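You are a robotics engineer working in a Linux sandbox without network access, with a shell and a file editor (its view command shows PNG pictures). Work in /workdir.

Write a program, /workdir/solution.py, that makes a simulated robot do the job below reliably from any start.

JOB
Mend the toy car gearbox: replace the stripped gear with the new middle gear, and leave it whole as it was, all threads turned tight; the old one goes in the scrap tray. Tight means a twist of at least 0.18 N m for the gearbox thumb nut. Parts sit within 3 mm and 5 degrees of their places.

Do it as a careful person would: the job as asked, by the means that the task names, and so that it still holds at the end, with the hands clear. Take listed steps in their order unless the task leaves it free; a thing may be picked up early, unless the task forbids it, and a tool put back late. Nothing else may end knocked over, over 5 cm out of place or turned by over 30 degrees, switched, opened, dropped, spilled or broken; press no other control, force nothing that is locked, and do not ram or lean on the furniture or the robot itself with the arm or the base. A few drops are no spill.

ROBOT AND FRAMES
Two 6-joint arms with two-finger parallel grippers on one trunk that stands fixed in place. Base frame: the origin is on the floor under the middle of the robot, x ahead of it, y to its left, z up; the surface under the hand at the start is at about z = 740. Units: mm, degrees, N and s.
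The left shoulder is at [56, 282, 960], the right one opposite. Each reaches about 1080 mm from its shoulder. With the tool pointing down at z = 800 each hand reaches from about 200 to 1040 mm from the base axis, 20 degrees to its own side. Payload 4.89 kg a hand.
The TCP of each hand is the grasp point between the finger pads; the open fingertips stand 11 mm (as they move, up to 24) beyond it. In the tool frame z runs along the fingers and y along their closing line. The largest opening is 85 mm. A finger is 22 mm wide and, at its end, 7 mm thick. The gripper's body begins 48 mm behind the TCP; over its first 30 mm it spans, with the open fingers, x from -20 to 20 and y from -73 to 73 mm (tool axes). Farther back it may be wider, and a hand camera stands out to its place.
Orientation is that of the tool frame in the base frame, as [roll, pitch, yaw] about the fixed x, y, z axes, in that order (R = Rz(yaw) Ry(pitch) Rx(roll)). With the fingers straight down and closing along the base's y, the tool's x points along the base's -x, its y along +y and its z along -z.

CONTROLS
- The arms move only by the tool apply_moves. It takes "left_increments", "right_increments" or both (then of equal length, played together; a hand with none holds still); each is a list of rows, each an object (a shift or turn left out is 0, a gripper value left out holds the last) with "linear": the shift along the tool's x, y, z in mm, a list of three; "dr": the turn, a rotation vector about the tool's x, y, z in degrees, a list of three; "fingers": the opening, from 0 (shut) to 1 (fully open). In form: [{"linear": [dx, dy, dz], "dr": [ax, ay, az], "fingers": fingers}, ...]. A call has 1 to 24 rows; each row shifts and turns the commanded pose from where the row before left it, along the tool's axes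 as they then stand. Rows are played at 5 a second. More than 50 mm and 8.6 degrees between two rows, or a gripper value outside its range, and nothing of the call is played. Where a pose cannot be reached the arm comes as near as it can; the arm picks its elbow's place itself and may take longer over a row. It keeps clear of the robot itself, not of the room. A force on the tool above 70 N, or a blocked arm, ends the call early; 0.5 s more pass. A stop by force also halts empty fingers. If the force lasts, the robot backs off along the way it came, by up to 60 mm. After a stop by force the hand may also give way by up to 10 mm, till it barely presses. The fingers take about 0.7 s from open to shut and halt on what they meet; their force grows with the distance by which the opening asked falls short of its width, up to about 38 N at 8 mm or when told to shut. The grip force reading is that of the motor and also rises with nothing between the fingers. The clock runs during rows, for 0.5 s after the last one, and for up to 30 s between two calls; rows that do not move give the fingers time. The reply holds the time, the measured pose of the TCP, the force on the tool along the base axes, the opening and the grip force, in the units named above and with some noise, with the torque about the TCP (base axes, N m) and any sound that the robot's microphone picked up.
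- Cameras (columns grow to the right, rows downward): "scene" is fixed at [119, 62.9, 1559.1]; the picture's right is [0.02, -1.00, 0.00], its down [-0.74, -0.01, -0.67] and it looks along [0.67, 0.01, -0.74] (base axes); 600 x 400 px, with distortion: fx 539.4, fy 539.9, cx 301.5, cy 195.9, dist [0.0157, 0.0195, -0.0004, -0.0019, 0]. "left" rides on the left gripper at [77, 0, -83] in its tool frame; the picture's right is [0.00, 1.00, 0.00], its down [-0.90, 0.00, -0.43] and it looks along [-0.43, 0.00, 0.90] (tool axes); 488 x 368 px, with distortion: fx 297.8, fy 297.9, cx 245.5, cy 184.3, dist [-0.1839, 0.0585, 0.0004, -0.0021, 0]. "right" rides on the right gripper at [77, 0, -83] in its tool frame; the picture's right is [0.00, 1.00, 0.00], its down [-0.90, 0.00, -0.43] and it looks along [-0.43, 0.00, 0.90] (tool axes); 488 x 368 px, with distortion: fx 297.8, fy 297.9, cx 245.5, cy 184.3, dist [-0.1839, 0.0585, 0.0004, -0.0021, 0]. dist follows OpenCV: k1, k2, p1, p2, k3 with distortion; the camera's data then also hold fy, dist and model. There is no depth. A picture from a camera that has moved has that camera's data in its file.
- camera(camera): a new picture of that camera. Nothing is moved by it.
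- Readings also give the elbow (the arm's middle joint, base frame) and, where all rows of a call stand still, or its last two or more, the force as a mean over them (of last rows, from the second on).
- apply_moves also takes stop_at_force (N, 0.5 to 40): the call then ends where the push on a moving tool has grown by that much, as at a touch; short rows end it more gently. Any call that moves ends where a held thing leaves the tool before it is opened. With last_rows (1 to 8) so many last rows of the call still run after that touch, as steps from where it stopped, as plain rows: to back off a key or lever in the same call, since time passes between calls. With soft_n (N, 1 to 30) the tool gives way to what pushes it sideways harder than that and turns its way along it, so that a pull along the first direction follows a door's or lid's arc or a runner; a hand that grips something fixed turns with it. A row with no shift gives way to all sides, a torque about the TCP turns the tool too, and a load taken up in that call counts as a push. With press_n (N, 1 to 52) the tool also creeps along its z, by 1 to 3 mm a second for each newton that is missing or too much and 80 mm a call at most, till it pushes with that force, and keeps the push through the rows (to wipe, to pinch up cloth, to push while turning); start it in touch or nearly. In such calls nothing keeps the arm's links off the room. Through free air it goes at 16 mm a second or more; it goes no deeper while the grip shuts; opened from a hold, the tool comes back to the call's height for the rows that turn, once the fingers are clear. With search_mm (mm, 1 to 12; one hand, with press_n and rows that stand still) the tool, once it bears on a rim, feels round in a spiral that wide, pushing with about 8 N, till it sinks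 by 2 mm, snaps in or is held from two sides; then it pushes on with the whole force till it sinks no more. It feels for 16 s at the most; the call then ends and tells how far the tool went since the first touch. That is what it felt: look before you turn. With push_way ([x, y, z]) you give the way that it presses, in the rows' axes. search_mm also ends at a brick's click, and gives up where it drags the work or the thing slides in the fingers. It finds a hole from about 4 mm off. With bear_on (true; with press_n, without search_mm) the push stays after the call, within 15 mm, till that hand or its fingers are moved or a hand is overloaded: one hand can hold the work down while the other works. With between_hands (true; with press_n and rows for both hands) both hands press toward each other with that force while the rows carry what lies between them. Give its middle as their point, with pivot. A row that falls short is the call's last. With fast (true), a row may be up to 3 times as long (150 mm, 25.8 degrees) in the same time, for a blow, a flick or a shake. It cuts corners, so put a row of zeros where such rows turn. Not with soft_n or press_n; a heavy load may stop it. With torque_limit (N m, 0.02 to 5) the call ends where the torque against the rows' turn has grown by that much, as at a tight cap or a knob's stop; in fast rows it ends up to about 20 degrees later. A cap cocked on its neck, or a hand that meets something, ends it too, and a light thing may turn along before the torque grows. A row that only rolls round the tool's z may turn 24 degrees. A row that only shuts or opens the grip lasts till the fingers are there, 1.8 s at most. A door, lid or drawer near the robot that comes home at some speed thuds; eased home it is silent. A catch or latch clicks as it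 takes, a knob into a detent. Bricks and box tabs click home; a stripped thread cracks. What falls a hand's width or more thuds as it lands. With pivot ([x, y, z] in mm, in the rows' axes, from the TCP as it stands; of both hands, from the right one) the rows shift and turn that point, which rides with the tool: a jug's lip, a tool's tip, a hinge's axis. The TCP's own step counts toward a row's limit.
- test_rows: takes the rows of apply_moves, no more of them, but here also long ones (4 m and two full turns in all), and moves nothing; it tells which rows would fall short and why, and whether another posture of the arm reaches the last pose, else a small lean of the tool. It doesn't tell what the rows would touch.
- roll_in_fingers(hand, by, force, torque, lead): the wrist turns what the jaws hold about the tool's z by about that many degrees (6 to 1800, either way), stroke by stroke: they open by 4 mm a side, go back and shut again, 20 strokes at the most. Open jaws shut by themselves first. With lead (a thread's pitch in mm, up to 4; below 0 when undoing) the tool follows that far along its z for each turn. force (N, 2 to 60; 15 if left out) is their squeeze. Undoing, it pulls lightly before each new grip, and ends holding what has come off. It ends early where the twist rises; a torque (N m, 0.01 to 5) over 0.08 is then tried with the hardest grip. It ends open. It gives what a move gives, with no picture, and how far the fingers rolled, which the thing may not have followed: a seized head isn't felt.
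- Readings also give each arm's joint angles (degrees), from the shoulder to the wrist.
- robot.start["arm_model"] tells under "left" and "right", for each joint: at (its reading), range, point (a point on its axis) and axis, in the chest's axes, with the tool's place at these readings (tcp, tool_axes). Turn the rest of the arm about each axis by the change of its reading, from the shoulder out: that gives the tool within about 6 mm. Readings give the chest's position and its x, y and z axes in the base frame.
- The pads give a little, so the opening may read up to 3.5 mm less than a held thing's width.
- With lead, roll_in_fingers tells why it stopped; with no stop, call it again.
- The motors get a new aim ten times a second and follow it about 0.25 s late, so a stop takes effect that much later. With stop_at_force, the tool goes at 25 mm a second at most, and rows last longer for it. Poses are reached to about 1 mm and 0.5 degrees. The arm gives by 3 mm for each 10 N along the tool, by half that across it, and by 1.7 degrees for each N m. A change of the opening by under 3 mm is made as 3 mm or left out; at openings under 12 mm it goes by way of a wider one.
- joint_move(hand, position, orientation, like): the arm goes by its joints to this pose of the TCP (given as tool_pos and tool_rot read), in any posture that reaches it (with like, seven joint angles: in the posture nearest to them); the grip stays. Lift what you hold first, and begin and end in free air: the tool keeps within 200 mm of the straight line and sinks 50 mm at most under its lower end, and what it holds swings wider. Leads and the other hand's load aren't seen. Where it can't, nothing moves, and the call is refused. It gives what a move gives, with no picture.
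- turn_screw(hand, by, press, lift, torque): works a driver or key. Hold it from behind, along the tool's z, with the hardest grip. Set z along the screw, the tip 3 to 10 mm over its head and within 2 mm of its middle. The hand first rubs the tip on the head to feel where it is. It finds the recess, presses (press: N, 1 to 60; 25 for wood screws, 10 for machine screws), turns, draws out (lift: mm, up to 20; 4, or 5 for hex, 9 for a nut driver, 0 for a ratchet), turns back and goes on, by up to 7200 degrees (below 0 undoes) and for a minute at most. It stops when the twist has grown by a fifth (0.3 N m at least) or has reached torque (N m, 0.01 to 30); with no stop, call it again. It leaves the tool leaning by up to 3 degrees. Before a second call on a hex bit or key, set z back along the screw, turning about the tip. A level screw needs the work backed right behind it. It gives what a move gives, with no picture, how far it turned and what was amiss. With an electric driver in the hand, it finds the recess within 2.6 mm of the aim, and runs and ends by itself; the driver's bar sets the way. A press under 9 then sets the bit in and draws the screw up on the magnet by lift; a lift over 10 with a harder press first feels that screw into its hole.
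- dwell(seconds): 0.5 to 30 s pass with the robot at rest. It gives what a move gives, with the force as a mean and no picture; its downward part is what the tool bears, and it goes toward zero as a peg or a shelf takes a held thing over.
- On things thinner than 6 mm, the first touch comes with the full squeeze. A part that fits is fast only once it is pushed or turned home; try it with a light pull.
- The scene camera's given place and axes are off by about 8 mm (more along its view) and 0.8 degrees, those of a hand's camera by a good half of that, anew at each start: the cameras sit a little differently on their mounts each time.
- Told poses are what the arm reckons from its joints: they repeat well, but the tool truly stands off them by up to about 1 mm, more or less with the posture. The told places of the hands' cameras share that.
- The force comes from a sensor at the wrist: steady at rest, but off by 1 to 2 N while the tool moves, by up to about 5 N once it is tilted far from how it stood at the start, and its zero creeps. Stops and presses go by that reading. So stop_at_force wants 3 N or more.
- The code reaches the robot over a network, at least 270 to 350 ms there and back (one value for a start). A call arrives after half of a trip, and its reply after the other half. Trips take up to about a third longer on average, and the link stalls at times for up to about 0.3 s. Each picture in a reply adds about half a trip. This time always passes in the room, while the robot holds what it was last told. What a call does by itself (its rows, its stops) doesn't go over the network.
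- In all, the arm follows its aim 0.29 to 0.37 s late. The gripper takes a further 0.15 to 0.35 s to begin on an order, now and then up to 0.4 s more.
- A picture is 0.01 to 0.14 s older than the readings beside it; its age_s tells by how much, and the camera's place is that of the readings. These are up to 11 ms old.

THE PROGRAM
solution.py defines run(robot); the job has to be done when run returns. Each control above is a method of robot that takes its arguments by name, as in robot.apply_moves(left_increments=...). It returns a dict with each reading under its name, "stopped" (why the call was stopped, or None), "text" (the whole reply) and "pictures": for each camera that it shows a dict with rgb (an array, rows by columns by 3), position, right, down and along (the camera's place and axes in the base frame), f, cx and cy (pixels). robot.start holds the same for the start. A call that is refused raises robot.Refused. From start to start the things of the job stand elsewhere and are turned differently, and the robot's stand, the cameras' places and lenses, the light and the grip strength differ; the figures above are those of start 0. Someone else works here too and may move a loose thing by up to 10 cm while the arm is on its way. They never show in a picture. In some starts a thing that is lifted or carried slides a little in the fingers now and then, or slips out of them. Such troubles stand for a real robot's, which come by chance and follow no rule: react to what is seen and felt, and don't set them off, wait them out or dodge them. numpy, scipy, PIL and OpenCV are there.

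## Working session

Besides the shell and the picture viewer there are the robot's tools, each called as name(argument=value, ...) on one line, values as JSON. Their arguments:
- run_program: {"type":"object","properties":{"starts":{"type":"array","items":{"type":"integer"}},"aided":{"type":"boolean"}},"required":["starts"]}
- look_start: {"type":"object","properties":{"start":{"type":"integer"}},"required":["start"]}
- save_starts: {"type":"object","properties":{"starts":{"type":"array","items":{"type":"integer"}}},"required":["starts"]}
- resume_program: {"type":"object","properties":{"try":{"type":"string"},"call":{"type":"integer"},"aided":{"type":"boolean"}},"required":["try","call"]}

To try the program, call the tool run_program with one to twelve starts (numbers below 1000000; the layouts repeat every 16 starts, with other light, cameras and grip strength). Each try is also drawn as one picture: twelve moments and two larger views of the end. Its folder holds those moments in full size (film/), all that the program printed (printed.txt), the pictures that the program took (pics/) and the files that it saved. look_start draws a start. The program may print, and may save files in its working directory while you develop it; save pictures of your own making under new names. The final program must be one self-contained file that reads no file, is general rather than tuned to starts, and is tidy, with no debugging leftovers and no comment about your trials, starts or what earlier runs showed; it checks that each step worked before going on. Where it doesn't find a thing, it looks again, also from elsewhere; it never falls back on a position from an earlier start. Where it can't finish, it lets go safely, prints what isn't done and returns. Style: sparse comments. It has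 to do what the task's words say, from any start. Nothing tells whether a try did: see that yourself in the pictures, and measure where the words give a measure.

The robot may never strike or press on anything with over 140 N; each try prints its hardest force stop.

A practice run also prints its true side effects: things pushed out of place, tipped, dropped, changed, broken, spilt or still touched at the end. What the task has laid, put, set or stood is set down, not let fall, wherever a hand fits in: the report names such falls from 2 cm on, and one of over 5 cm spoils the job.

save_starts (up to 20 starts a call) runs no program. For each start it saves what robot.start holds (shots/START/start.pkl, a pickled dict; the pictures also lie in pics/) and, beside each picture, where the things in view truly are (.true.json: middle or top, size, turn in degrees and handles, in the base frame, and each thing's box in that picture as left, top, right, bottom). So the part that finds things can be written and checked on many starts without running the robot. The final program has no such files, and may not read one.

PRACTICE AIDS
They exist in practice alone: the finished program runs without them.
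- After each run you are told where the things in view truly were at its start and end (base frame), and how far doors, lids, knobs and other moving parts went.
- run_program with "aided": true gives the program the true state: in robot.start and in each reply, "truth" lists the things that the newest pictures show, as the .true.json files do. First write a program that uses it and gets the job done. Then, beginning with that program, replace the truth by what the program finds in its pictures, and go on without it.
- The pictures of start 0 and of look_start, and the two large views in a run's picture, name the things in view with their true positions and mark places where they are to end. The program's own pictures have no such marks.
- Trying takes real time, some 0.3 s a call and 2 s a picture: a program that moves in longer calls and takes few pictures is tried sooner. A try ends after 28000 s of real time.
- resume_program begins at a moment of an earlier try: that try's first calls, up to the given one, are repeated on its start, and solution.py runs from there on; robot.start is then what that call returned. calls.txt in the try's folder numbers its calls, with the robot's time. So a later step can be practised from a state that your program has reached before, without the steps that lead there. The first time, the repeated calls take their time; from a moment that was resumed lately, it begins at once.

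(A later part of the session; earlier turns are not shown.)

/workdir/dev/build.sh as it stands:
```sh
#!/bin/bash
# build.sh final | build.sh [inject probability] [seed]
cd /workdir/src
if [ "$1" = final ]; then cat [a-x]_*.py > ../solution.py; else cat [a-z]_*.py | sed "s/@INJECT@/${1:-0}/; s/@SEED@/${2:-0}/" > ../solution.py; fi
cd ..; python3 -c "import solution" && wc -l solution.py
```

```bash
cd /workdir && sed -n 311,600p src/g_job.py; cat src/y_hooks.py src/z_debug.py
```

```text
            tool = pose @ (part.grip or part.grip_at(0)).inverse()
            if (abs(hands[0].wrist(tool.origin, tool.yaw)) < WRIST_RANGE - 10
                    and self.bench.lowest(hands[0], [(tool.origin, tool.yaw)], part.opening, [part])[0] < tool.origin[2] + 25):
                return pose
        raise Trouble(f'no room on the table for the {part.name}')

    def set_aside(self, hand, *other_hands):
        """Put the load on the table, where those hands reach it too."""
        part = hand.load
        for attempt in range(3):
            now = hand.pose @ part.grip
            target = self.free_spot([hand, *other_hands], part, now.origin, now.yaw + (steps(180, 15) if part is self.cover else steps(90, 45)))
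            self.bring(hand, target, 14)
            if self.touch_down(hand, target) < 15 or attempt == 2:
                return self.let_go(hand)
            self.bench.bare &= ~covered(target, part.blocks[0][0])
            hand.shift(UP * 15)

    def fetch(self, part, goal):
        """Take the part with a hand that also reaches goal, passing it over the table if need be."""
        handle = part.pose.place(part.handle)
        hand, giver = self.hand_for(goal, handle), self.hand_for(handle)
        if hand.spare(handle) < 0 and giver is not hand:
            self.take_hold(giver, part)
            self.lift(giver, part)
            self.set_aside(giver, hand)
        self.take_hold(hand, part)
        self.lift(hand, part)
        return hand

    # ---- threads

    def free_arc(self, hand):
        """The wrist angles between which the hand can turn on the spot."""
        wrists = steps(WRIST_RANGE, 6)
        stops = [(hand.aim, hand.wrist_yaw(hand.aim, wrist)) for wrist in wrists]
        arcs, count = ndimage.label(hand.aim[2] - self.bench.lowest(hand, stops, 36, self.assembly) > 8)
        if not count:
            raise Trouble('no room to turn the thumb nut')
        free = wrists[arcs == arcs[np.argmin(abs(wrists - hand.wrist(hand.aim, hand.yaw)) + 1e3 * (arcs == 0))]]
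        return free[0], free[-1]

    def regrip(self, hand, nut, wrist, push):
        """Open, swing the wrist to that angle, shut on the nut and press down. Returns the twist while open."""
        centre = self.seat_of(nut).place(nut.handle) + UP * PITCH * np.clip(nut.undone, 0, THREAD) / 360
        shift = hand.aim_axes.T @ (centre - hand.aim)
        hand.play([{'linear': (shift * UP).tolist()}, {'fingers': 34 / FULL_GAP}, {'linear': (shift * (1 - UP)).tolist()},
                   *roll_rows(hand.wrist(hand.aim, hand.yaw) - wrist), {}, {}])
        hand.idle_force, twist = hand.force, hand.twist
        hand.play([{'fingers': 0}, {'linear': [0, 0, float(push * GIVE[2])]}, {}, {}])
        if abs(hand.gap - nut.width) > 2.8:
            self.lose_hold(hand, nut)
        return twist

    def unscrew(self, hand, nut):
        """Undo the nut in long strokes of the wrist; ends holding it over its stud."""
        low, high = self.free_arc(hand)
        while nut.undone < THREAD + 1500:
            turn = high - low
            self.regrip(hand, nut, low, -turn / 360 * PITCH / GIVE[2] / 2 if nut.undone else 13)
            if not nut.undone:
                # Pressed down, the gearbox does not turn with the nut while that is tight.
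                hand.play(roll_rows(-48, 6) + [{'linear': [0, 0, float(-14 * GIVE[2])]}])
                turn -= 48
            hand.play(roll_rows(-turn))
            nut.undone += high - low
            if nut.undone > THREAD + 200:
                hand.shift(UP * 4, step=2, still=3)
                if hand.push > -1.6:
                    nut.pose = Pose.flat(hand.pose.origin, 0, hand.pose.origin[2] - nut.handle[2])
                    return
                hand.shift(-UP * 4, step=2)
        raise Trouble('the thumb nut does not come off')

    def run_down(self, hand, nut):
        """Turn the nut down its stud till it meets the cover."""
        low, high = self.free_arc(hand)
        while nut.undone > -1200:
            self.regrip(hand, nut, high, 5)
            quick = np.clip(nut.undone - 100, 0, high - low)
            for turn, step in ((quick, 24), (high - low - quick, 5)):
                before = hand.wrist(hand.aim, hand.yaw)
                stopped = turn and hand.play(roll_rows(turn, step), torque_limit=0.12 if step > 5 else 0.09)
                nut.undone -= before - hand.wrist(hand.aim, hand.yaw)
                if stopped:
                    return
        nut.undone = THREAD
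        self.lose_hold(hand, nut)

    def tighten(self, hand, nut):
        """Press the gearbox to the table through the nut, and turn in small steps till the twist is there."""
        low, high = self.free_arc(hand)
        for push in (15, 18, 21):
            zero = self.regrip(hand, nut, min(high, max(hand.wrist(hand.aim, hand.yaw), low + 80)), push)
            for _ in range(8):
                hand.play(roll_rows(8, 4))
                if hand.twist - zero >= TIGHT:
                    hand.play([{}, {}, {'linear': [0, 0, -2]}])
                    hand.release(nut.opening)
                    return
        raise Setback('the thumb nut does not get tight')

    # ---- steps

    def remove(self, part):
        if part.seated:
            hand = self.hand_for(part.pose.place(part.handle))
            self.take_hold(hand, part)
            if part.model is NUT:
                self.unscrew(hand, part)
            self.lift(hand, part)
            self.set_aside(hand)

    def scrapped(self):
        x, y, z = self.tray.pose.inverse().place(self.old.pose.origin)
        return abs(x) < 28 and abs(y) < 40 and z < 12 and self.old.pose.tilt < 20

    def scrap(self):
        if self.scrapped():
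            return
        hand = self.fetch(self.old, self.tray.pose.origin)
        point = hand.within_reach(at(self.tray.pose.origin, TABLE + 40), STRETCH)
        self.travel(hand, point + UP * 40, self.best_yaw(hand, point, range(0, 360, 15), self.old.opening, [self.tray]))
        self.spot([self.look_past_load(hand)], self.tray, 110)
        target = Pose.flat(self.tray.pose.origin, (hand.pose @ self.old.grip).yaw, TABLE + 4)
        self.bring(hand, target, 0)
        if self.touch_down(hand, target) > 12:
            hand.shift(UP * 15)
            raise Setback('the stripped gear does not go into the tray')
        self.let_go(hand)
        view = self.inspect(hand, self.tray)
        self.old.pose, score = self.guesses([view], self.old, 30, (TABLE + 4,))
        if score < 0.4 or not self.scrapped():
            self.old.astray = True
            raise Setback('the stripped gear is not in the tray')

    def aligned_seat(self, hand, part):
        """The part's seat, turned in any way that looks the same and suits the hand."""
        seat = self.seat_of(part)
        if part is self.cover:
            return seat
        turns = np.arange(0, 360, TOOTH if part.model.period else 15)
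        if part is self.new:
            turns = turns[abs(wrap(turns, 36)) < 6]
        offset = (hand.pose @ part.grip).yaw - hand.pose.yaw
        yaw = self.best_yaw(hand, seat.place(part.handle), seat.yaw + turns - offset, part.opening, self.assembly,
                            (seat.yaw, 180) if part.model.period else None)
        return Pose.flat(seat.origin, yaw + offset, seat.origin[2])

    def put_in(self, part):
        """Bring the part to its seat in the gearbox. Returns the hand, which still holds it."""
        hand = self.fetch(part, self.seat_of(part).place(part.handle))
        rests = PITCH * THREAD / 360 if part.model is NUT else 0
        for offset in ((0, 0), (0, 0), *circle(1.2, n=4)):
            self.bring(hand, self.aligned_seat(hand, part), 0)
            view = self.look_past_load(hand)
            if (hand.pose @ part.grip).tilt > 4.5 or part.grip.origin[2] > part.first_grip.origin[2] + 8:
                raise Setback(f'the {part.name} has slid in the fingers')
            if part is not self.cover:
                self.spot([view], self.box)
            target = self.aligned_seat(hand, part)
            target.origin[:2] += offset
            hand.steer(part.grip, target)
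            above = self.touch_down(hand, target) - rests
            if -2.5 < above < 2.8:
                return hand
            hand.go((at(hand.aim, view.tool.origin[2]), hand.yaw), step=6)
            if above < 0:
                break
        raise Setback(f'the {part.name} does not go into its place')

    def install(self, part):
        hand = self.put_in(part)
        self.let_go(hand)
        yaw, part.pose = part.pose.yaw, self.seat_of(part)
        if part is self.cover:
            seat = self.box.pose
            pose, share = fit([self.look_down(hand, self.box)], COVERED_BOX, seat, (20, 20, 10, 10, 10, 20), reaches=(8, 5, 3, 2))
        else:
            view, seat = self.inspect(hand, self.box), self.seat_of(part)
            pose, share = refine([view], part.model, Pose.flat(seat.origin, yaw, seat.origin[2]))
        if share < 0.36 or apart(pose.origin, seat.origin) > 4 or abs(pose.origin - seat.origin)[2] > 2.5 or pose.tilt > 2.5:
            part.astray = True
            raise Setback(f'the {part.name} does not sit in its place')
        part.seated = True
        if part is self.cover:
            self.box.model = COVERED_BOX

    def screw_on(self, nut):
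        if nut.seated:
            hand = self.hand_for(nut.pose.origin)
            self.take_hold(hand, nut)
        else:
            hand = self.put_in(nut)
            hand.unload()
            nut.seated, nut.undone = True, THREAD
        self.run_down(hand, nut)
        if nut.undone > 360:
            raise Setback('the thumb nut binds before its seat')
        self.tighten(hand, nut)
        nut.undone = 0.0
        self.inspect(hand, self.box)

    def put_back(self):
        """Turning the nuts makes the gearbox creep; slide it back by its motor."""
        for _ in range(2):
            crept = apart(self.box.pose.place(self.box.corners), self.home.place(self.box.corners)).max()
            if not 2.5 < crept < 45:
                return
            hand = self.hand_for(self.cover.pose.place(self.cover.handle))
            self.take_hold(hand, self.cover)
            hand.steer(self.cover.held_by(hand), self.home)
            hand.release(self.cover.opening)
            self.found(self.box, self.home)
            self.inspect(hand, self.box)

    def tidy(self):
        """After a setback: empty the hands, put what has fallen on the bare table and find the gearbox again."""
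        self.free_hands()
        for part in self.loose:
            if part.astray:
                self.look_about(self.hand_for(part.pose.origin), part)
                crowded = self.bench.room([part])[cells_of(part.pose.place(at(part.footprint, 0)))].min() < 10
                if (part.astray or crowded) and not (part is self.old and self.scrapped()):
                    hand = self.hand_for(part.pose.place(part.handle))
                    self.take_hold(hand, part)
                    self.lift(hand, part)
                    self.set_aside(hand)
                part.astray = False
        self.inspect(self.main, self.box)

    def free_hands(self):
        for hand in self.busy:
            if hand.load:
                self.set_aside(hand)
            elif hand.aim[2] < 870:
                hand.release(max(hand.gap, 40))
            hand.lean = np.zeros(3)

    def give_up(self):
        """Empty the hands; with no better place, lower the load where it is."""
        try:
            self.free_hands()
        except (Trouble, Setback):
            for hand in self.busy:
                if hand.load:
                    self.touch_down(hand, Pose.flat(hand.aim, 0))
                    self.let_go(hand)

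    def persist(self, step, *args):
        """Do a step, and again after each setback."""
        for attempt in range(9):
            try:
                if attempt:
                    self.tidy()
                return step(*args)
            except Setback as setback:
                print(f'{setback}; trying again')
        raise Trouble('too many setbacks')


def run(robot):
    job = Job(robot)
    plan = [('find the parts', job.survey),
            *((f'take off the {part.name}', job.persist, job.remove, part) for part in (*job.nuts, job.cover, job.drive)),
            ('put the stripped gear in the scrap tray', job.persist, job.scrap),
            *((f'fit the {part.name}', job.persist, job.install, part) for part in (job.new, job.drive, job.cover)),
            *(('screw the thumb nut tight', job.persist, job.screw_on, nut) for nut in job.nuts),
            ('slide the gearbox back to where it stood', job.persist, job.put_back)]
    try:
        while plan:
            _, step, *args = plan[0]
            step(*args)
            plan.pop(0)
    except (Trouble, Setback, robot.Refused) as trouble:
        print(f'Stopped: {trouble}. Not done: {"; ".join(name for name, *_ in plan)}.')
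        try:
            job.give_up()
        except (Setback, robot.Refused) as trouble:
            print(f'Could not set the load down: {trouble}.')
    for hand in job.busy:
        if not hand.load:
            job.withdraw(hand)


# ======== development hooks (not part of the final program)
import random
INJECT = @INJECT@
def _p(p): return '(%.1f %.1f %.1f y%.1f t%.1f)' % (*p.origin, p.yaw, p.tilt) if p is not None else None
_names = {id(v): k for k, v in list(globals().items()) if isinstance(v, Model)}
def _hook(name, show):
    f = globals()[name]
    def g(*a, **k):
        r = f(*a, **k); SPY.note('   ', name, show(a, k, r)); return r
    globals()[name] = g
_hook('fit', lambda a, k, r: '%s %s -> %s share %.2f' % (_names.get(id(a[1])), _p(a[2]), _p(r[0]), r[1]))
_hook('search', lambda a, k, r: '%s -> %s score %.2f' % (_names.get(id(a[1])), _p(r[0]), r[1]))
_hook('tumble', lambda a, k, r: '%s %s -> %s score %.2f' % (_names.get(id(a[1])), _p(a[2]), _p(r[0]), r[1]))
def _method(name):
    f = getattr(Job, name)
    def g(self, *a, **k):
        tag = name + ' ' + ' '.join(getattr(x, 'name', '') for x in a if hasattr(x, 'name'))
        SPY.note('>>', tag); old, SPY.tag = SPY.tag, ('calib' if name == 'calibrate' else tag); SPY.job = self
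        try:
            r = f(self, *a, **k)
            if name == 'touch_down': SPY.note('    above %.1f' % r)
            return r
        except (Setback, Trouble) as e:
            if not getattr(e, 'told', 0): SPY.note('!!', name, repr(e)); e.told = 1
            raise
        finally: SPY.tag = old
    setattr(Job, name, g)
for _n in ('survey', 'calibrate', 'look_about', 'inspect', 'take_hold', 'lift', 'set_aside', 'unscrew', 'run_down', 'tighten', 'scrap', 'put_in', 'install', 'let_go', 'touch_down', 'tidy', 'put_back', 'stand_up'):
    if hasattr(Job, _n): _method(_n)
_lk = Hand.look
def _lk2(self):
    v = _lk(self); SPY.shots[-1].update(mount=self.mount.copy(), calibrated=self.calibrated)
    if self.load: SPY.shots[-1].update(held=self.load.name, grip=(self.load.grip.origin.copy(), self.load.grip.axes.copy()))
    if hasattr(SPY, 'job'): SPY.shots[-1].update(parts=[(p.name, p.pose and (p.pose.origin.copy(), p.pose.axes.copy()), p.seated, p.astray) for p in SPY.job.parts])
    return v
Hand.look = _lk2
_tr = Job.travel
def _tr2(self, hand, *a, **k):
    SPY.carry = hand if hand.load else None
    try: return _tr(self, hand, *a, **k)
    finally: SPY.carry = None
Job.travel = _tr2


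# ======== development wrapper (not part of the final program)
import pickle, time, traceback
class _Spy:
    def __init__(s, robot):
        s.r = robot; s.start = robot.start; s.Refused = robot.Refused; s.shots = []; s.last = robot.start; s.n = 0; s.truth = robot.start.get('truth'); s.tag = ''
        s.log = open('log.txt', 'w'); s.carry = None; s.drops = {}; s.rng = random.Random(int(np.sum(robot.start['pictures']['left']['rgb'], dtype=np.int64)) + @SEED@ if robot.start.get('pictures') else 0)
        for c in robot.start.get('pictures') or ():
            s.shots.append(dict(n=0, tag='start', cam=c, pic=robot.start['pictures'][c], truth=robot.start.get('truth'), read={k: v for k, v in robot.start.items() if k not in ('pictures', 'truth', 'text')}))
    def key(s): return id(s.carry.load), s.job.new.seated
    def near_box(s, rows):
        p, r, out = s.carry.aim, s.carry.aim_axes, []
        for k, row in enumerate(rows[:22]):
            p = p + r @ np.array(row.get('linear', [0, 0, 0])); r = r @ turned(np.array(row.get('dr', [0, 0, 0])))
            x, y, _ = s.job.box.pose.inverse().place((Pose(p, r) @ s.carry.load.grip).origin); m = 60 if s.carry.load.name == 'cover' else 20
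            if abs(x) < 89 + m and abs(y) < 52 + m: out.append(k)
        return out or [0]
    def note(s, *a):
        print(*a, file=s.log); s.log.flush()
    def camera(s, camera):
        r = s.r.camera(camera=camera); s.n += 1; s.truth = r.get('truth')
        s.shots.append(dict(n=s.n, tag=s.tag, cam=camera, pic=r['pictures'][camera], truth=r.get('truth'), read={k: v for k, v in s.last.items() if k not in ('pictures', 'truth', 'text')}))
        s.note(s.n, 'camera', camera, ['%s %d %d %d y%d t%d' % (t['name'].replace('gearbox ', '').replace('thumb ', '')[:5], *t['centre'], t['yaw'], t.get('tilt') or 0) for t in (s.truth or []) if 'centre' in t and any(k in t['name'] for k in ('base', 'dle gear', 'ped gear', 've gear', 'nut', 'cover', 'tray'))])
        return r
    def apply_moves(s, **kw):
        h = 'left' if 'left_increments' in kw else 'right'
        rows = kw[h + '_increments']; drop = s.carry and len(rows) > 4 and s.drops.get(s.key(), 0) < 1 and s.rng.random() < INJECT / 4
        if s.carry and s.carry.load.name == 'cover':
            drop = False
            if s.drops.get(s.key(), 0) < 1 and s.rng.random() < INJECT / 4:
                s.drops[s.key()] = 1; s.note('## inject cover slide'); s.n += 1
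                s.r.apply_moves(**{h + '_increments': [{'fingers': 41 / 85}, {'fingers': 0}, {}]})
        if drop:
            k = s.rng.randrange(0, min(len(rows) - 1, 22)) if s.rng.random() < 0.4 else s.rng.choice(s.near_box(rows)); s.drops[s.key()] = 1
            cut = [dict(x) for x in (rows + [{}] * 4)[:k + 3]]; cut[k]['fingers'] = (s.carry.gap + 4) / 85; kw = {**kw, h + '_increments': cut}
            s.note('## inject', s.carry.load.name, k, len(rows))
        r = s.r.apply_moves(**kw); s.n += 1
        if drop:
            r = dict(s.r.apply_moves(**{h + '_increments': [{'fingers': 0}, {}]})); s.n += 1; r['stopped'] = 'injected drop'
        s.last = r
        j = lambda k: ' '.join(str(v) for v in r[h + k])
        extra = [x for x in r['text'].split('\n') if not x.startswith(('left_', 'right_', 'time', 'chest', 'left joints', 'right joints', 'stopped'))]
        s.note(s.n, h[0].upper(), r['time'], len(kw[h + '_increments']), 'P', j('_tool_pos'), 'R', j('_tool_rot'), 'F', j('_mean force' if h + '_mean force' in r else '_wrist_force'), 'T', j('_ft_torque'), 'gap', r[h + '_finger_gap'], r[h + '_grasp_force'], (r['stopped'] or '')[:260], extra or '')
        return r
    def __getattr__(s, k): return getattr(s.r, k)
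_run = run
def run(robot):
    spy = _Spy(robot); globals()['SPY'] = spy
    try: _run(spy)
    except Exception: traceback.print_exc(); print(traceback.format_exc())
    finally: pickle.dump(spy.shots, open('shots.pkl', 'wb'))
```

```bash
cd /workdir && cp -r src dev/src_v3 && dev/build.sh final && grep -n "SPY\|INJECT\|truth\|pickle\|open(" solution.py
```

```text
1366 solution.py
```

run_program(starts=[200,201,202,203,204,205,206,207,208,209,210,211])

```text
start 200: the program ran to its end; ended at 863 s after 338 calls; force stops 0; side effects: none; picture: runs/028_start200/film.png
truly, at the start (base frame, mm): gearbox base middle [555.0, -162.0, 766.0], turned -103.0 degrees; middle gear middle [685.0, 18.0, 750.0], turned 151.0 degrees; drive gear middle [544.0, -212.0, 782.0], turned -103.0 degrees; gearbox cover middle [555.0, -162.0, 793.0], turned -103.0 degrees; gearbox thumb nut middle [516.0, -155.0, 793.0], turned -103.0 degrees; gearbox thumb nut middle [594.0, -172.0, 793.0], turned -103.0 degrees; scrap tray inside top [389.0, -63.0, 744.0], turned -135.0 degrees; scrap tray middle [389.0, -63.0, 751.0], turned -135.0 degrees; circuit breaker middle [880.0, 145.0, 777.0], turned -135.0 degrees; gearbox leaflet middle [866.0, -203.0, 873.0], turned -129.0 degrees
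truly, at the end (base frame, mm): gearbox base middle [555.0, -163.0, 766.0], turned -103.0 degrees; middle gear middle [552.0, -176.0, 768.0], turned 153.0 degrees; drive gear middle [543.0, -213.0, 782.0], turned -106.0 degrees; gearbox cover middle [555.0, -162.0, 793.0], turned -103.0 degrees; gearbox thumb nut middle [516.0, -155.0, 793.0], turned 18.0 degrees; gearbox thumb nut middle [594.0, -173.0, 793.0], turned 10.0 degrees; stripped gear middle [389.0, -63.0, 754.0], turned -86.0 degrees; scrap tray inside top [389.0, -63.0, 744.0], turned -135.0 degrees

start 201: the program ran to its end; ended at 850 s after 335 calls; force stops 0; side effects: none; picture: runs/028_start201/film.png
truly, at the start (base frame, mm): gearbox base middle [657.0, 51.0, 766.0], turned 149.0 degrees; middle gear middle [771.0, 178.0, 750.0], turned -65.0 degrees; drive gear middle [614.0, 78.0, 782.0], turned 149.0 degrees; gearbox cover middle [657.0, 51.0, 793.0], turned 149.0 degrees; gearbox thumb nut middle [677.0, 86.0, 793.0], turned 149.0 degrees; gearbox thumb nut middle [636.0, 18.0, 793.0], turned 149.0 degrees; scrap tray inside top [424.0, -28.0, 744.0], turned -135.0 degrees; scrap tray middle [424.0, -28.0, 751.0], turned -135.0 degrees; circuit breaker middle [916.0, 180.0, 777.0], turned -135.0 degrees; circuit breaker middle [946.0, 221.0, 777.0], turned -135.0 degrees; circuit breaker middle [985.0, 252.0, 777.0], turned -135.0 degrees; gearbox leaflet middle [907.0, -159.0, 873.0], turned -118.0 degrees; circuit breaker middle [1018.0, 290.0, 777.0], turned -135.0 degrees
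truly, at the end (base frame, mm): gearbox base middle [656.0, 52.0, 766.0], turned 149.0 degrees; drive gear middle [613.0, 78.0, 782.0], turned 150.0 degrees; gearbox cover middle [657.0, 52.0, 793.0], turned 149.0 degrees; gearbox thumb nut middle [676.0, 87.0, 793.0], turned -119.0 degrees; gearbox thumb nut middle [635.0, 18.0, 793.0], turned -78.0 degrees; stripped gear middle [424.0, -29.0, 754.0], turned 139.0 degrees; scrap tray inside top [424.0, -28.0, 744.0], turned -135.0 degrees

start 202: the program ran to its end; ended at 962 s after 393 calls; force stops 0; side effects: none; picture: runs/028_start202/film.png
truly, at the start (base frame, mm): gearbox base middle [731.0, -7.0, 766.0], turned 150.0 degrees; middle gear middle [811.0, 130.0, 750.0], turned 176.0 degrees; drive gear middle [686.0, 18.0, 782.0], turned 150.0 degrees; gearbox cover middle [731.0, -7.0, 793.0], turned 150.0 degrees; gearbox thumb nut middle [750.0, 28.0, 793.0], turned 150.0 degrees; gearbox thumb nut middle [710.0, -41.0, 793.0], turned 150.0 degrees; scrap tray inside top [495.0, -28.0, 744.0], turned -135.0 degrees; scrap tray middle [495.0, -28.0, 751.0], turned -135.0 degrees
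truly, at the end (base frame, mm): gearbox base middle [730.0, -7.0, 766.0], turned 150.0 degrees; first gear middle [752.0, -19.0, 758.0], turned 149.0 degrees; middle gear middle [719.0, 0.0, 768.0], turned 8.0 degrees; drive gear middle [685.0, 19.0, 782.0], turned -109.0 degrees; gearbox cover middle [730.0, -8.0, 793.0], turned 150.0 degrees; gearbox thumb nut middle [749.0, 29.0, 793.0], turned -98.0 degrees; gearbox thumb nut middle [709.0, -41.0, 793.0], turned -105.0 degrees; stripped gear middle [495.0, -28.0, 754.0], turned 162.0 degrees; scrap tray inside top [495.0, -28.0, 744.0], turned -135.0 degrees
the drive gear does not go into its place; trying again

start 203: the program ran to its end; ended at 867 s after 350 calls; force stops 0; side effects: none; picture: runs/028_start203/film.png
truly, at the start (base frame, mm): gearbox base middle [650.0, -221.0, 766.0], turned -140.0 degrees; middle gear middle [732.0, -73.0, 750.0], turned 56.0 degrees; drive gear middle [611.0, -253.0, 782.0], turned -140.0 degrees; gearbox cover middle [650.0, -221.0, 793.0], turned -140.0 degrees; gearbox thumb nut middle [624.0, -191.0, 793.0], turned -140.0 degrees; gearbox thumb nut middle [675.0, -252.0, 793.0], turned -140.0 degrees; scrap tray inside top [583.0, -39.0, 744.0], turned -65.0 degrees; scrap tray middle [583.0, -39.0, 751.0], turned -65.0 degrees; gearbox leaflet middle [858.0, -341.0, 873.0], turned -140.0 degrees
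truly, at the end (base frame, mm): gearbox base middle [650.0, -221.0, 766.0], turned -140.0 degrees; middle gear middle [640.0, -229.0, 768.0], turned -26.0 degrees; drive gear middle [611.0, -253.0, 782.0], turned -143.0 degrees; gearbox cover middle [650.0, -220.0, 793.0], turned -140.0 degrees; gearbox thumb nut middle [624.0, -191.0, 793.0], turned -39.0 degrees; gearbox thumb nut middle [675.0, -252.0, 793.0], turned -49.0 degrees; stripped gear middle [583.0, -39.0, 754.0], turned -118.0 degrees; scrap tray inside top [583.0, -39.0, 744.0], turned -65.0 degrees

start 204: the program ran to its end; ended at 888 s after 357 calls; force stops 0; side effects: none; picture: runs/028_start204/film.png
truly, at the start (base frame, mm): gearbox base middle [650.0, -52.0, 766.0], turned -151.0 degrees; middle gear middle [877.0, 39.0, 750.0], turned -146.0 degrees; drive gear middle [605.0, -76.0, 782.0], turned -151.0 degrees; gearbox cover middle [650.0, -52.0, 793.0], turned -151.0 degrees; gearbox thumb nut middle [630.0, -17.0, 793.0], turned -151.0 degrees; gearbox thumb nut middle [669.0, -87.0, 793.0], turned -151.0 degrees; scrap tray inside top [460.0, -134.0, 744.0], turned -135.0 degrees; scrap tray middle [460.0, -134.0, 751.0], turned -135.0 degrees
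truly, at the end (base frame, mm): gearbox base middle [649.0, -51.0, 766.0], turned -151.0 degrees; first gear middle [672.0, -39.0, 758.0], turned -151.0 degrees; middle gear middle [638.0, -58.0, 768.0], turned 106.0 degrees; drive gear middle [605.0, -76.0, 782.0], turned 167.0 degrees; gearbox cover middle [650.0, -52.0, 793.0], turned -151.0 degrees; gearbox thumb nut middle [629.0, -17.0, 793.0], turned -57.0 degrees; gearbox thumb nut middle [668.0, -87.0, 793.0], turned -42.0 degrees; stripped gear middle [460.0, -135.0, 754.0], turned -147.0 degrees; scrap tray inside top [460.0, -134.0, 744.0], turned -135.0 degrees

start 205: the program ran to its end; ended at 857 s after 342 calls; force stops 0; side effects: none; picture: runs/028_start205/film.png
truly, at the start (base frame, mm): gearbox base middle [606.0, -71.0, 766.0], turned -155.0 degrees; middle gear middle [710.0, -178.0, 750.0], turned 125.0 degrees; drive gear middle [560.0, -93.0, 782.0], turned -155.0 degrees; gearbox cover middle [606.0, -71.0, 793.0], turned -155.0 degrees; gearbox thumb nut middle [588.0, -35.0, 793.0], turned -155.0 degrees; gearbox thumb nut middle [622.0, -108.0, 793.0], turned -155.0 degrees; scrap tray inside top [389.0, -134.0, 744.0], turned -135.0 degrees; gearbox leaflet middle [841.0, -326.0, 873.0], turned -146.0 degrees; circuit breaker middle [880.0, 75.0, 777.0], turned -135.0 degrees; circuit breaker middle [911.0, 115.0, 777.0], turned -135.0 degrees; circuit breaker middle [950.0, 147.0, 777.0], turned -135.0 degrees; scrap tray middle [389.0, -134.0, 751.0], turned -135.0 degrees; circuit breaker middle [983.0, 184.0, 777.0], turned -135.0 degrees
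truly, at the end (base frame, mm): gearbox base middle [605.0, -71.0, 766.0], turned -155.0 degrees; middle gear middle [593.0, -77.0, 768.0], turned 167.0 degrees; drive gear middle [558.0, -93.0, 782.0], turned -141.0 degrees; gearbox cover middle [605.0, -71.0, 793.0], turned -155.0 degrees; gearbox thumb nut middle [587.0, -36.0, 793.0], turned -54.0 degrees; gearbox thumb nut middle [620.0, -108.0, 793.0], turned -27.0 degrees; stripped gear middle [389.0, -134.0, 754.0], turned -154.0 degrees; scrap tray inside top [389.0, -134.0, 744.0], turned -135.0 degrees

start 206: the program ran to its end; ended at 851 s after 334 calls; force stops 0; side effects: none; picture: runs/028_start206/film.png
truly, at the start (base frame, mm): gearbox base middle [659.0, 46.0, 766.0], turned -114.0 degrees; middle gear middle [656.0, -156.0, 750.0], turned 59.0 degrees; drive gear middle [638.0, -1.0, 782.0], turned -114.0 degrees; gearbox cover middle [659.0, 46.0, 793.0], turned -114.0 degrees; gearbox thumb nut middle [623.0, 61.0, 793.0], turned -114.0 degrees; gearbox thumb nut middle [695.0, 28.0, 793.0], turned -114.0 degrees; scrap tray inside top [424.0, -28.0, 744.0], turned -135.0 degrees; scrap tray middle [424.0, -28.0, 751.0], turned -135.0 degrees; gearbox leaflet middle [853.0, -258.0, 873.0], turned -131.0 degrees
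truly, at the end (base frame, mm): gearbox base middle [659.0, 45.0, 766.0], turned -114.0 degrees; drive gear middle [638.0, -2.0, 782.0], turned -103.0 degrees; gearbox cover middle [659.0, 45.0, 793.0], turned -114.0 degrees; gearbox thumb nut middle [622.0, 60.0, 793.0], turned -1.0 degrees; gearbox thumb nut middle [695.0, 27.0, 793.0], turned -4.0 degrees; stripped gear middle [424.0, -29.0, 754.0], turned -123.0 degrees; scrap tray inside top [424.0, -28.0, 744.0], turned -135.0 degrees

start 207: the program ran to its end; ended at 873 s after 352 calls; force stops 0; side effects: none; picture: runs/028_start207/film.png
truly, at the start (base frame, mm): gearbox base middle [567.0, -25.0, 766.0], turned -174.0 degrees; middle gear middle [517.0, -207.0, 750.0], turned -9.0 degrees; drive gear middle [517.0, -30.0, 782.0], turned -174.0 degrees; gearbox cover middle [567.0, -25.0, 793.0], turned -174.0 degrees; gearbox thumb nut middle [562.0, 15.0, 793.0], turned -174.0 degrees; gearbox thumb nut middle [571.0, -64.0, 793.0], turned -174.0 degrees; scrap tray inside top [354.0, -170.0, 744.0], turned -135.0 degrees; gearbox leaflet middle [794.0, -368.0, 873.0], turned -117.0 degrees; scrap tray middle [354.0, -170.0, 751.0], turned -135.0 degrees; circuit breaker middle [845.0, 39.0, 777.0], turned -135.0 degrees; circuit breaker middle [875.0, 80.0, 777.0], turned -135.0 degrees
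truly, at the end (base frame, mm): gearbox base middle [567.0, -26.0, 766.0], turned -174.0 degrees; middle gear middle [555.0, -27.0, 768.0], turned 5.0 degrees; drive gear middle [517.0, -31.0, 782.0], turned -172.0 degrees; gearbox cover middle [568.0, -25.0, 793.0], turned -174.0 degrees; gearbox thumb nut middle [562.0, 14.0, 793.0], turned -31.0 degrees; gearbox thumb nut middle [571.0, -66.0, 793.0], turned -52.0 degrees; stripped gear middle [354.0, -169.0, 754.0], turned -177.0 degrees; scrap tray inside top [354.0, -170.0, 744.0], turned -135.0 degrees

start 208: the program ran to its end; ended at 918 s after 398 calls; force stops 0; side effects: none; picture: runs/028_start208/film.png
truly, at the start (base frame, mm): gearbox base middle [814.0, 2.0, 766.0], turned -131.0 degrees; middle gear middle [865.0, 165.0, 750.0], turned -5.0 degrees; drive gear middle [781.0, -36.0, 782.0], turned -131.0 degrees; gearbox cover middle [814.0, 2.0, 793.0], turned -131.0 degrees; gearbox thumb nut middle [784.0, 28.0, 793.0], turned -131.0 degrees; gearbox thumb nut middle [844.0, -25.0, 793.0], turned -131.0 degrees; scrap tray inside top [622.0, 128.0, 744.0], turned -15.0 degrees; scrap tray middle [622.0, 128.0, 751.0], turned -15.0 degrees; gearbox leaflet middle [899.0, -187.0, 873.0], turned -130.0 degrees
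truly, at the end (base frame, mm): gearbox base middle [814.0, 2.0, 766.0], turned -132.0 degrees; drive gear middle [780.0, -36.0, 782.0], turned -133.0 degrees; gearbox cover middle [814.0, 2.0, 793.0], turned -132.0 degrees; gearbox thumb nut middle [784.0, 28.0, 793.0], turned -17.0 degrees; gearbox thumb nut middle [843.0, -26.0, 793.0], turned 78.0 degrees; stripped gear middle [622.0, 127.0, 754.0], turned -123.0 degrees; scrap tray inside top [622.0, 128.0, 744.0], turned -15.0 degrees
the cover has slid in the fingers; trying again

start 209: the program ran to its end; ended at 1068 s after 466 calls; force stops 0; side effects: none; picture: runs/028_start209/film.png
truly, at the start (base frame, mm): gearbox base middle [631.0, -186.0, 766.0], turned -113.0 degrees; middle gear middle [707.0, 95.0, 750.0], turned 117.0 degrees; drive gear middle [612.0, -233.0, 782.0], turned -113.0 degrees; gearbox cover middle [631.0, -186.0, 793.0], turned -113.0 degrees; gearbox thumb nut middle [594.0, -171.0, 793.0], turned -113.0 degrees; gearbox thumb nut middle [668.0, -202.0, 793.0], turned -113.0 degrees; scrap tray inside top [389.0, -134.0, 744.0], turned -135.0 degrees; gearbox leaflet middle [861.0, -337.0, 873.0], turned -123.0 degrees; scrap tray middle [389.0, -134.0, 751.0], turned -135.0 degrees
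truly, at the end (base frame, mm): gearbox base middle [631.0, -185.0, 766.0], turned -113.0 degrees; middle gear middle [625.0, -197.0, 768.0], turned 104.0 degrees; drive gear middle [611.0, -232.0, 782.0], turned -101.0 degrees; gearbox cover middle [630.0, -185.0, 793.0], turned -113.0 degrees; gearbox thumb nut middle [593.0, -171.0, 793.0], turned -30.0 degrees; gearbox thumb nut middle [667.0, -202.0, 793.0], turned 17.0 degrees; stripped gear middle [387.0, -133.0, 754.0], turned -93.0 degrees; scrap tray inside top [387.0, -134.0, 744.0], turned -135.0 degrees
the cover does not go into its place; trying again
the fingers did not get hold of the thumb nut; trying again
the fingers did not get hold of the thumb nut; trying again
the fingers did not get hold of the thumb nut; trying again

start 210: the program ran to its end; ended at 846 s after 334 calls; force stops 0; side effects: none; picture: runs/028_start210/film.png
truly, at the start (base frame, mm): gearbox base middle [671.0, 39.0, 766.0], turned -177.0 degrees; middle gear middle [748.0, -174.0, 750.0], turned 84.0 degrees; drive gear middle [621.0, 36.0, 782.0], turned -177.0 degrees; gearbox cover middle [671.0, 39.0, 793.0], turned -177.0 degrees; gearbox thumb nut middle [668.0, 79.0, 793.0], turned -177.0 degrees; gearbox thumb nut middle [673.0, -1.0, 793.0], turned -177.0 degrees; scrap tray inside top [424.0, -99.0, 744.0], turned -135.0 degrees; scrap tray middle [424.0, -99.0, 751.0], turned -135.0 degrees; gearbox leaflet middle [876.0, -321.0, 873.0], turned -145.0 degrees
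truly, at the end (base frame, mm): gearbox base middle [671.0, 39.0, 766.0], turned -177.0 degrees; drive gear middle [620.0, 36.0, 782.0], turned -177.0 degrees; gearbox cover middle [671.0, 39.0, 793.0], turned -177.0 degrees; gearbox thumb nut middle [668.0, 79.0, 793.0], turned -106.0 degrees; gearbox thumb nut middle [672.0, -1.0, 793.0], turned -64.0 degrees; stripped gear middle [425.0, -99.0, 754.0], turned 162.0 degrees; scrap tray inside top [424.0, -99.0, 744.0], turned -135.0 degrees

start 211: the program ran to its end; ended at 1016 s after 427 calls; force stops 0; side effects: none; picture: runs/028_start211/film.png
truly, at the start (base frame, mm): gearbox base middle [736.0, 18.0, 766.0], turned 44.0 degrees; middle gear middle [807.0, -141.0, 750.0], turned -28.0 degrees; drive gear middle [773.0, 54.0, 782.0], turned 44.0 degrees; gearbox cover middle [736.0, 18.0, 793.0], turned 44.0 degrees; gearbox thumb nut middle [765.0, -10.0, 793.0], turned 44.0 degrees; gearbox thumb nut middle [709.0, 48.0, 793.0], turned 44.0 degrees; scrap tray inside top [930.0, 120.0, 744.0], turned 90.0 degrees; gearbox leaflet middle [461.0, -48.0, 873.0], turned 97.0 degrees; earth leakage switch middle [610.0, -420.0, 777.0], turned 90.0 degrees; circuit breaker middle [730.0, -375.0, 777.0], turned 90.0 degrees
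truly, at the end (base frame, mm): gearbox base middle [736.0, 19.0, 766.0], turned 44.0 degrees; drive gear middle [773.0, 54.0, 782.0], turned -33.0 degrees; gearbox cover middle [736.0, 19.0, 793.0], turned 44.0 degrees; gearbox thumb nut middle [765.0, -10.0, 793.0], turned -172.0 degrees; gearbox thumb nut middle [709.0, 48.0, 793.0], turned 127.0 degrees; stripped gear middle [929.0, 119.0, 754.0], turned 63.0 degrees; scrap tray inside top [930.0, 120.0, 744.0], turned 90.0 degrees; fuse box leaflet middle [411.0, -795.0, 873.0], turned 90.0 degrees; blank module middle [612.0, -490.0, 773.0], turned 90.0 degrees; main switch middle [615.0, -560.0, 777.0], turned 90.0 degrees; earth leakage switch middle [610.0, -420.0, 777.0], turned 90.0 degrees
the cover is out of reach; trying again
```

```bash
cd /workdir; ls runs/028_start209 runs/028_start209/film; ls runs/028_start209/pics | wc -l; head -c 1500 runs/028_start209/calls.txt; echo; cat dev/brief.py | head -40
```

```text
runs/028_start209:
calls.txt
film
film.png
pics
printed.txt
solution.py

runs/028_start209/film:
00_0s.png
01_48s.png
02_77s.png
03_116s.png
04_178s.png
05_261s.png
06_332s.png
07_458s.png
08_636s.png
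09_831s.png
10_924s.png
11_1068s.png
190
1 3.5 s apply_moves
2 4.9 s apply_moves
3 8.4 s apply_moves
4 8.8 s camera
5 12.5 s apply_moves
6 12.8 s camera
7 16.6 s apply_moves
8 16.9 s camera
9 21.5 s apply_moves
10 22.9 s apply_moves
11 26.4 s apply_moves
12 26.8 s camera
13 30.5 s apply_moves
14 30.8 s camera
15 34.6 s apply_moves
16 35.0 s camera
17 39.8 s apply_moves
18 40.1 s camera
19 44.0 s apply_moves
20 44.3 s camera
21 48.4 s apply_moves
22 48.7 s camera
23 52.7 s apply_moves
24 53.0 s camera
25 56.1 s apply_moves
26 56.5 s camera
27 58.2 s apply_moves
28 60.8 s apply_moves
29 63.2 s apply_moves
30 65.3 s apply_moves
31 68.2 s apply_moves
32 70.3 s apply_moves
33 73.1 s apply_moves
34 76.6 s apply_moves
35 81.8 s apply_moves
36 84.1 s apply_moves
37 87.9 s apply_moves
38 93.3 s apply_moves
39 95.5 s apply_moves
40 99.3 s apply_moves
41 104.5 s apply_moves
42 106.7 s apply_moves
43 110.5 s apply_moves
44 115.9 s apply_moves
45 118.0 s apply_moves
46 121.8 s apply_moves
47 127.0 s apply_moves
48 129.2 s apply_moves
49 133.0 s apply_moves
50 138.2 s apply_moves
51 140.3 s apply_moves
52 144.1 s apply_moves
53 149.3 s apply_moves
54 151.7 s apply_moves
55 155.5 s apply_moves
56 157.4 s apply_moves
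57 159.0 s apply_moves
58 162.8 s apply_moves
59 165.6 s apply_moves
60 167.6 s apply_moves
61 169.4 s apply_moves
62 173.4 s apply_moves
63 173.8 s camera
64 175.5 s apply_moves
65 178.1 s apply_moves
66 180.5 s apply_moves
67 182.7 s apply_moves
68 187.1 s apply_moves
69 189.5 s apply_moves
70 193.2 s apply_moves
71 
import sys,glob,re
for d in sorted(glob.glob('/workdir/runs/%s_start*'%sys.argv[1]),key=lambda d:int(d.split('start')[1])):
    L=open(d+'/log.txt').read().split('\n'); out=[]
    for i,l in enumerate(L):
        if l.startswith('!!') or l.startswith('>> look_about') or l.startswith('>> recover'): out.append('%d:%s'%(i+1,l[:90]))
    T=[];f=0
    for l in L:
        if l.startswith('>>'): f=l.startswith('>> tighten'); T+=['|'] if f else []
        elif f and re.match(r'\d+ [LR] \S+ 2 P',l): T.append(l.split(' T ')[1].split()[2])
    print(d.split('/')[-1],' '.join(T)); [print('    ',o) for o in out[:14]]
```

View /workdir/runs/028_start209/film.png

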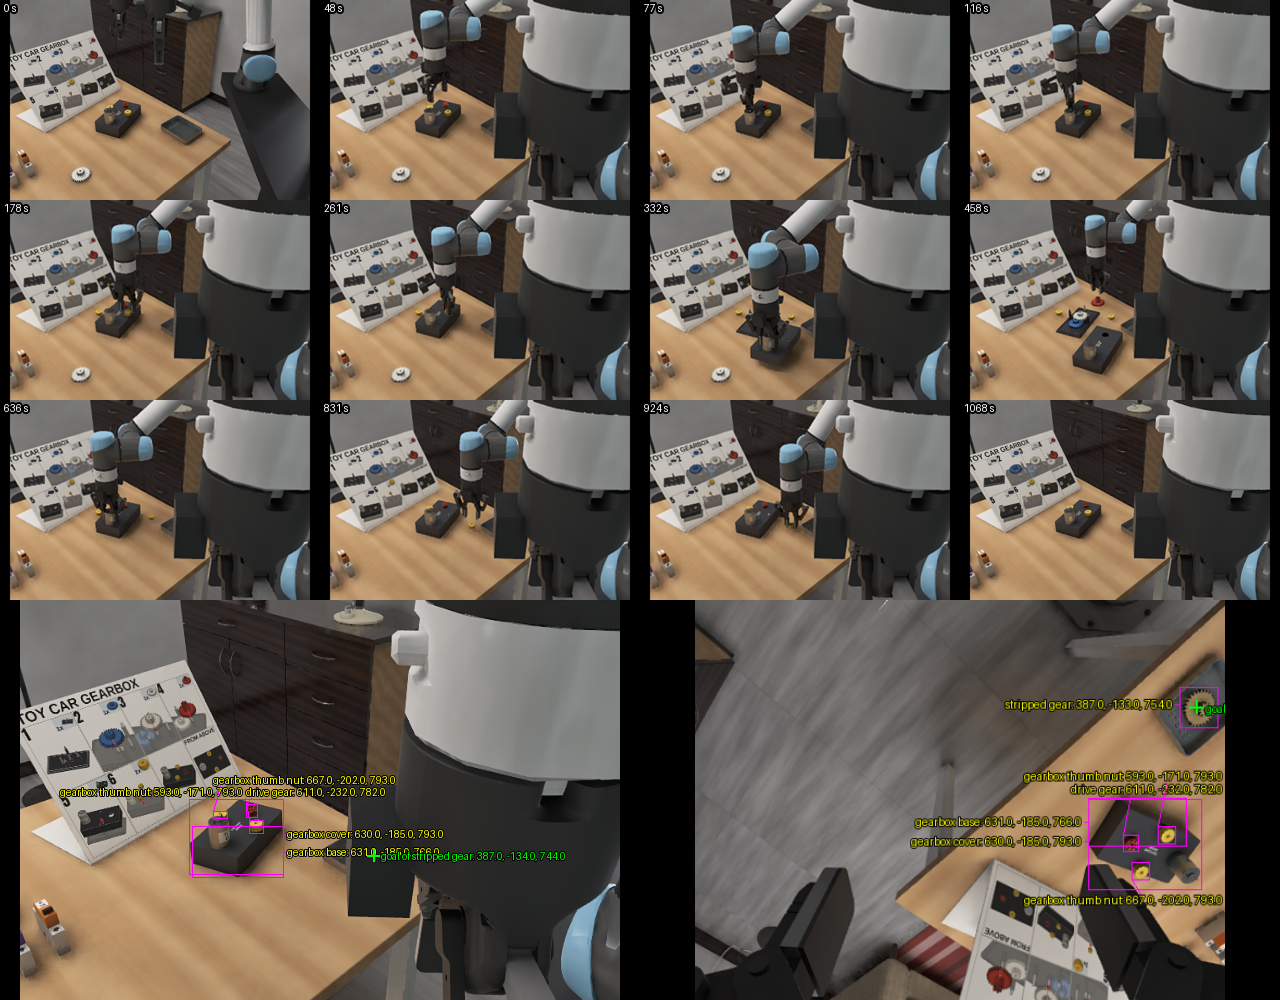

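```bash
cd /workdir && cp solution.py dev/final_028.py && dev/build.sh 0 0
```

```text
1462 solution.py
```

run_program(starts=[202,208,209,211], aided=true)

```text
start 202: the program ran to its end; ended at 947 s after 382 calls; force stops 0; side effects: none; picture: runs/029_start202/film.png
truly, at the start (base frame, mm): gearbox base middle [731.0, -7.0, 766.0], turned 150.0 degrees; middle gear middle [811.0, 130.0, 750.0], turned 176.0 degrees; drive gear middle [686.0, 18.0, 782.0], turned 150.0 degrees; gearbox cover middle [731.0, -7.0, 793.0], turned 150.0 degrees; gearbox thumb nut middle [750.0, 28.0, 793.0], turned 150.0 degrees; gearbox thumb nut middle [710.0, -41.0, 793.0], turned 150.0 degrees; scrap tray inside top [495.0, -28.0, 744.0], turned -135.0 degrees; scrap tray middle [495.0, -28.0, 751.0], turned -135.0 degrees
truly, at the end (base frame, mm): gearbox base middle [729.0, -7.0, 766.0], turned 150.0 degrees; first gear middle [751.0, -20.0, 758.0], turned 150.0 degrees; middle gear middle [718.0, -1.0, 768.0], turned -171.0 degrees; drive gear middle [685.0, 18.0, 782.0], turned -120.0 degrees; gearbox cover middle [730.0, -7.0, 793.0], turned 150.0 degrees; gearbox thumb nut middle [748.0, 28.0, 793.0], turned -99.0 degrees; gearbox thumb nut middle [709.0, -42.0, 793.0], turned -103.0 degrees; stripped gear middle [495.0, -28.0, 754.0], turned 162.0 degrees; scrap tray inside top [495.0, -28.0, 744.0], turned -135.0 degrees
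the drive gear does not go into its place; trying again

start 208: the program ran to its end; ended at 859 s after 353 calls; force stops 0; side effects: none; picture: runs/029_start208/film.png
truly, at the start (base frame, mm): gearbox base middle [814.0, 2.0, 766.0], turned -131.0 degrees; middle gear middle [865.0, 165.0, 750.0], turned -5.0 degrees; drive gear middle [781.0, -36.0, 782.0], turned -131.0 degrees; gearbox cover middle [814.0, 2.0, 793.0], turned -131.0 degrees; gearbox thumb nut middle [784.0, 28.0, 793.0], turned -131.0 degrees; gearbox thumb nut middle [844.0, -25.0, 793.0], turned -131.0 degrees; scrap tray inside top [622.0, 128.0, 744.0], turned -15.0 degrees; scrap tray middle [622.0, 128.0, 751.0], turned -15.0 degrees; gearbox leaflet middle [899.0, -187.0, 873.0], turned -130.0 degrees
truly, at the end (base frame, mm): gearbox base middle [814.0, 2.0, 766.0], turned -131.0 degrees; drive gear middle [780.0, -36.0, 782.0], turned -132.0 degrees; gearbox cover middle [814.0, 2.0, 793.0], turned -132.0 degrees; gearbox thumb nut middle [783.0, 28.0, 793.0], turned -17.0 degrees; gearbox thumb nut middle [843.0, -25.0, 793.0], turned 77.0 degrees; stripped gear middle [622.0, 128.0, 754.0], turned -123.0 degrees; scrap tray inside top [622.0, 128.0, 744.0], turned -15.0 degrees

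start 209: the program ran to its end; ended at 838 s after 344 calls; force stops 0; side effects: none; picture: runs/029_start209/film.png
truly, at the start (base frame, mm): gearbox base middle [631.0, -186.0, 766.0], turned -113.0 degrees; middle gear middle [707.0, 95.0, 750.0], turned 117.0 degrees; drive gear middle [612.0, -233.0, 782.0], turned -113.0 degrees; gearbox cover middle [631.0, -186.0, 793.0], turned -113.0 degrees; gearbox thumb nut middle [594.0, -171.0, 793.0], turned -113.0 degrees; gearbox thumb nut middle [668.0, -202.0, 793.0], turned -113.0 degrees; scrap tray inside top [389.0, -134.0, 744.0], turned -135.0 degrees; gearbox leaflet middle [861.0, -337.0, 873.0], turned -123.0 degrees; scrap tray middle [389.0, -134.0, 751.0], turned -135.0 degrees
truly, at the end (base frame, mm): gearbox base middle [631.0, -186.0, 766.0], turned -113.0 degrees; middle gear middle [626.0, -198.0, 768.0], turned 106.0 degrees; drive gear middle [612.0, -233.0, 782.0], turned -101.0 degrees; gearbox cover middle [631.0, -186.0, 793.0], turned -112.0 degrees; gearbox thumb nut middle [594.0, -171.0, 793.0], turned 6.0 degrees; gearbox thumb nut middle [668.0, -202.0, 793.0], turned 9.0 degrees; stripped gear middle [389.0, -134.0, 754.0], turned -93.0 degrees; scrap tray inside top [389.0, -134.0, 744.0], turned -135.0 degrees

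start 211: the program ran to its end; ended at 964 s after 404 calls; force stops 0; side effects: none; picture: runs/029_start211/film.png
truly, at the start (base frame, mm): gearbox base middle [736.0, 18.0, 766.0], turned 44.0 degrees; middle gear middle [807.0, -141.0, 750.0], turned -28.0 degrees; drive gear middle [773.0, 54.0, 782.0], turned 44.0 degrees; gearbox cover middle [736.0, 18.0, 793.0], turned 44.0 degrees; gearbox thumb nut middle [765.0, -10.0, 793.0], turned 44.0 degrees; gearbox thumb nut middle [709.0, 48.0, 793.0], turned 44.0 degrees; scrap tray inside top [930.0, 120.0, 744.0], turned 90.0 degrees; gearbox leaflet middle [461.0, -48.0, 873.0], turned 97.0 degrees; earth leakage switch middle [610.0, -420.0, 777.0], turned 90.0 degrees; circuit breaker middle [730.0, -375.0, 777.0], turned 90.0 degrees
truly, at the end (base frame, mm): gearbox base middle [737.0, 20.0, 766.0], turned 44.0 degrees; drive gear middle [773.0, 55.0, 782.0], turned -43.0 degrees; gearbox cover middle [737.0, 19.0, 793.0], turned 44.0 degrees; gearbox thumb nut middle [765.0, -8.0, 793.0], turned 177.0 degrees; gearbox thumb nut middle [709.0, 49.0, 793.0], turned 147.0 degrees; stripped gear middle [929.0, 120.0, 754.0], turned -117.0 degrees; scrap tray inside top [930.0, 120.0, 744.0], turned 90.0 degrees; fuse box leaflet middle [411.0, -795.0, 873.0], turned 90.0 degrees; blank module middle [612.0, -490.0, 773.0], turned 90.0 degrees; main switch middle [615.0, -560.0, 777.0], turned 90.0 degrees; earth leakage switch middle [610.0, -420.0, 777.0], turned 90.0 degrees
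```

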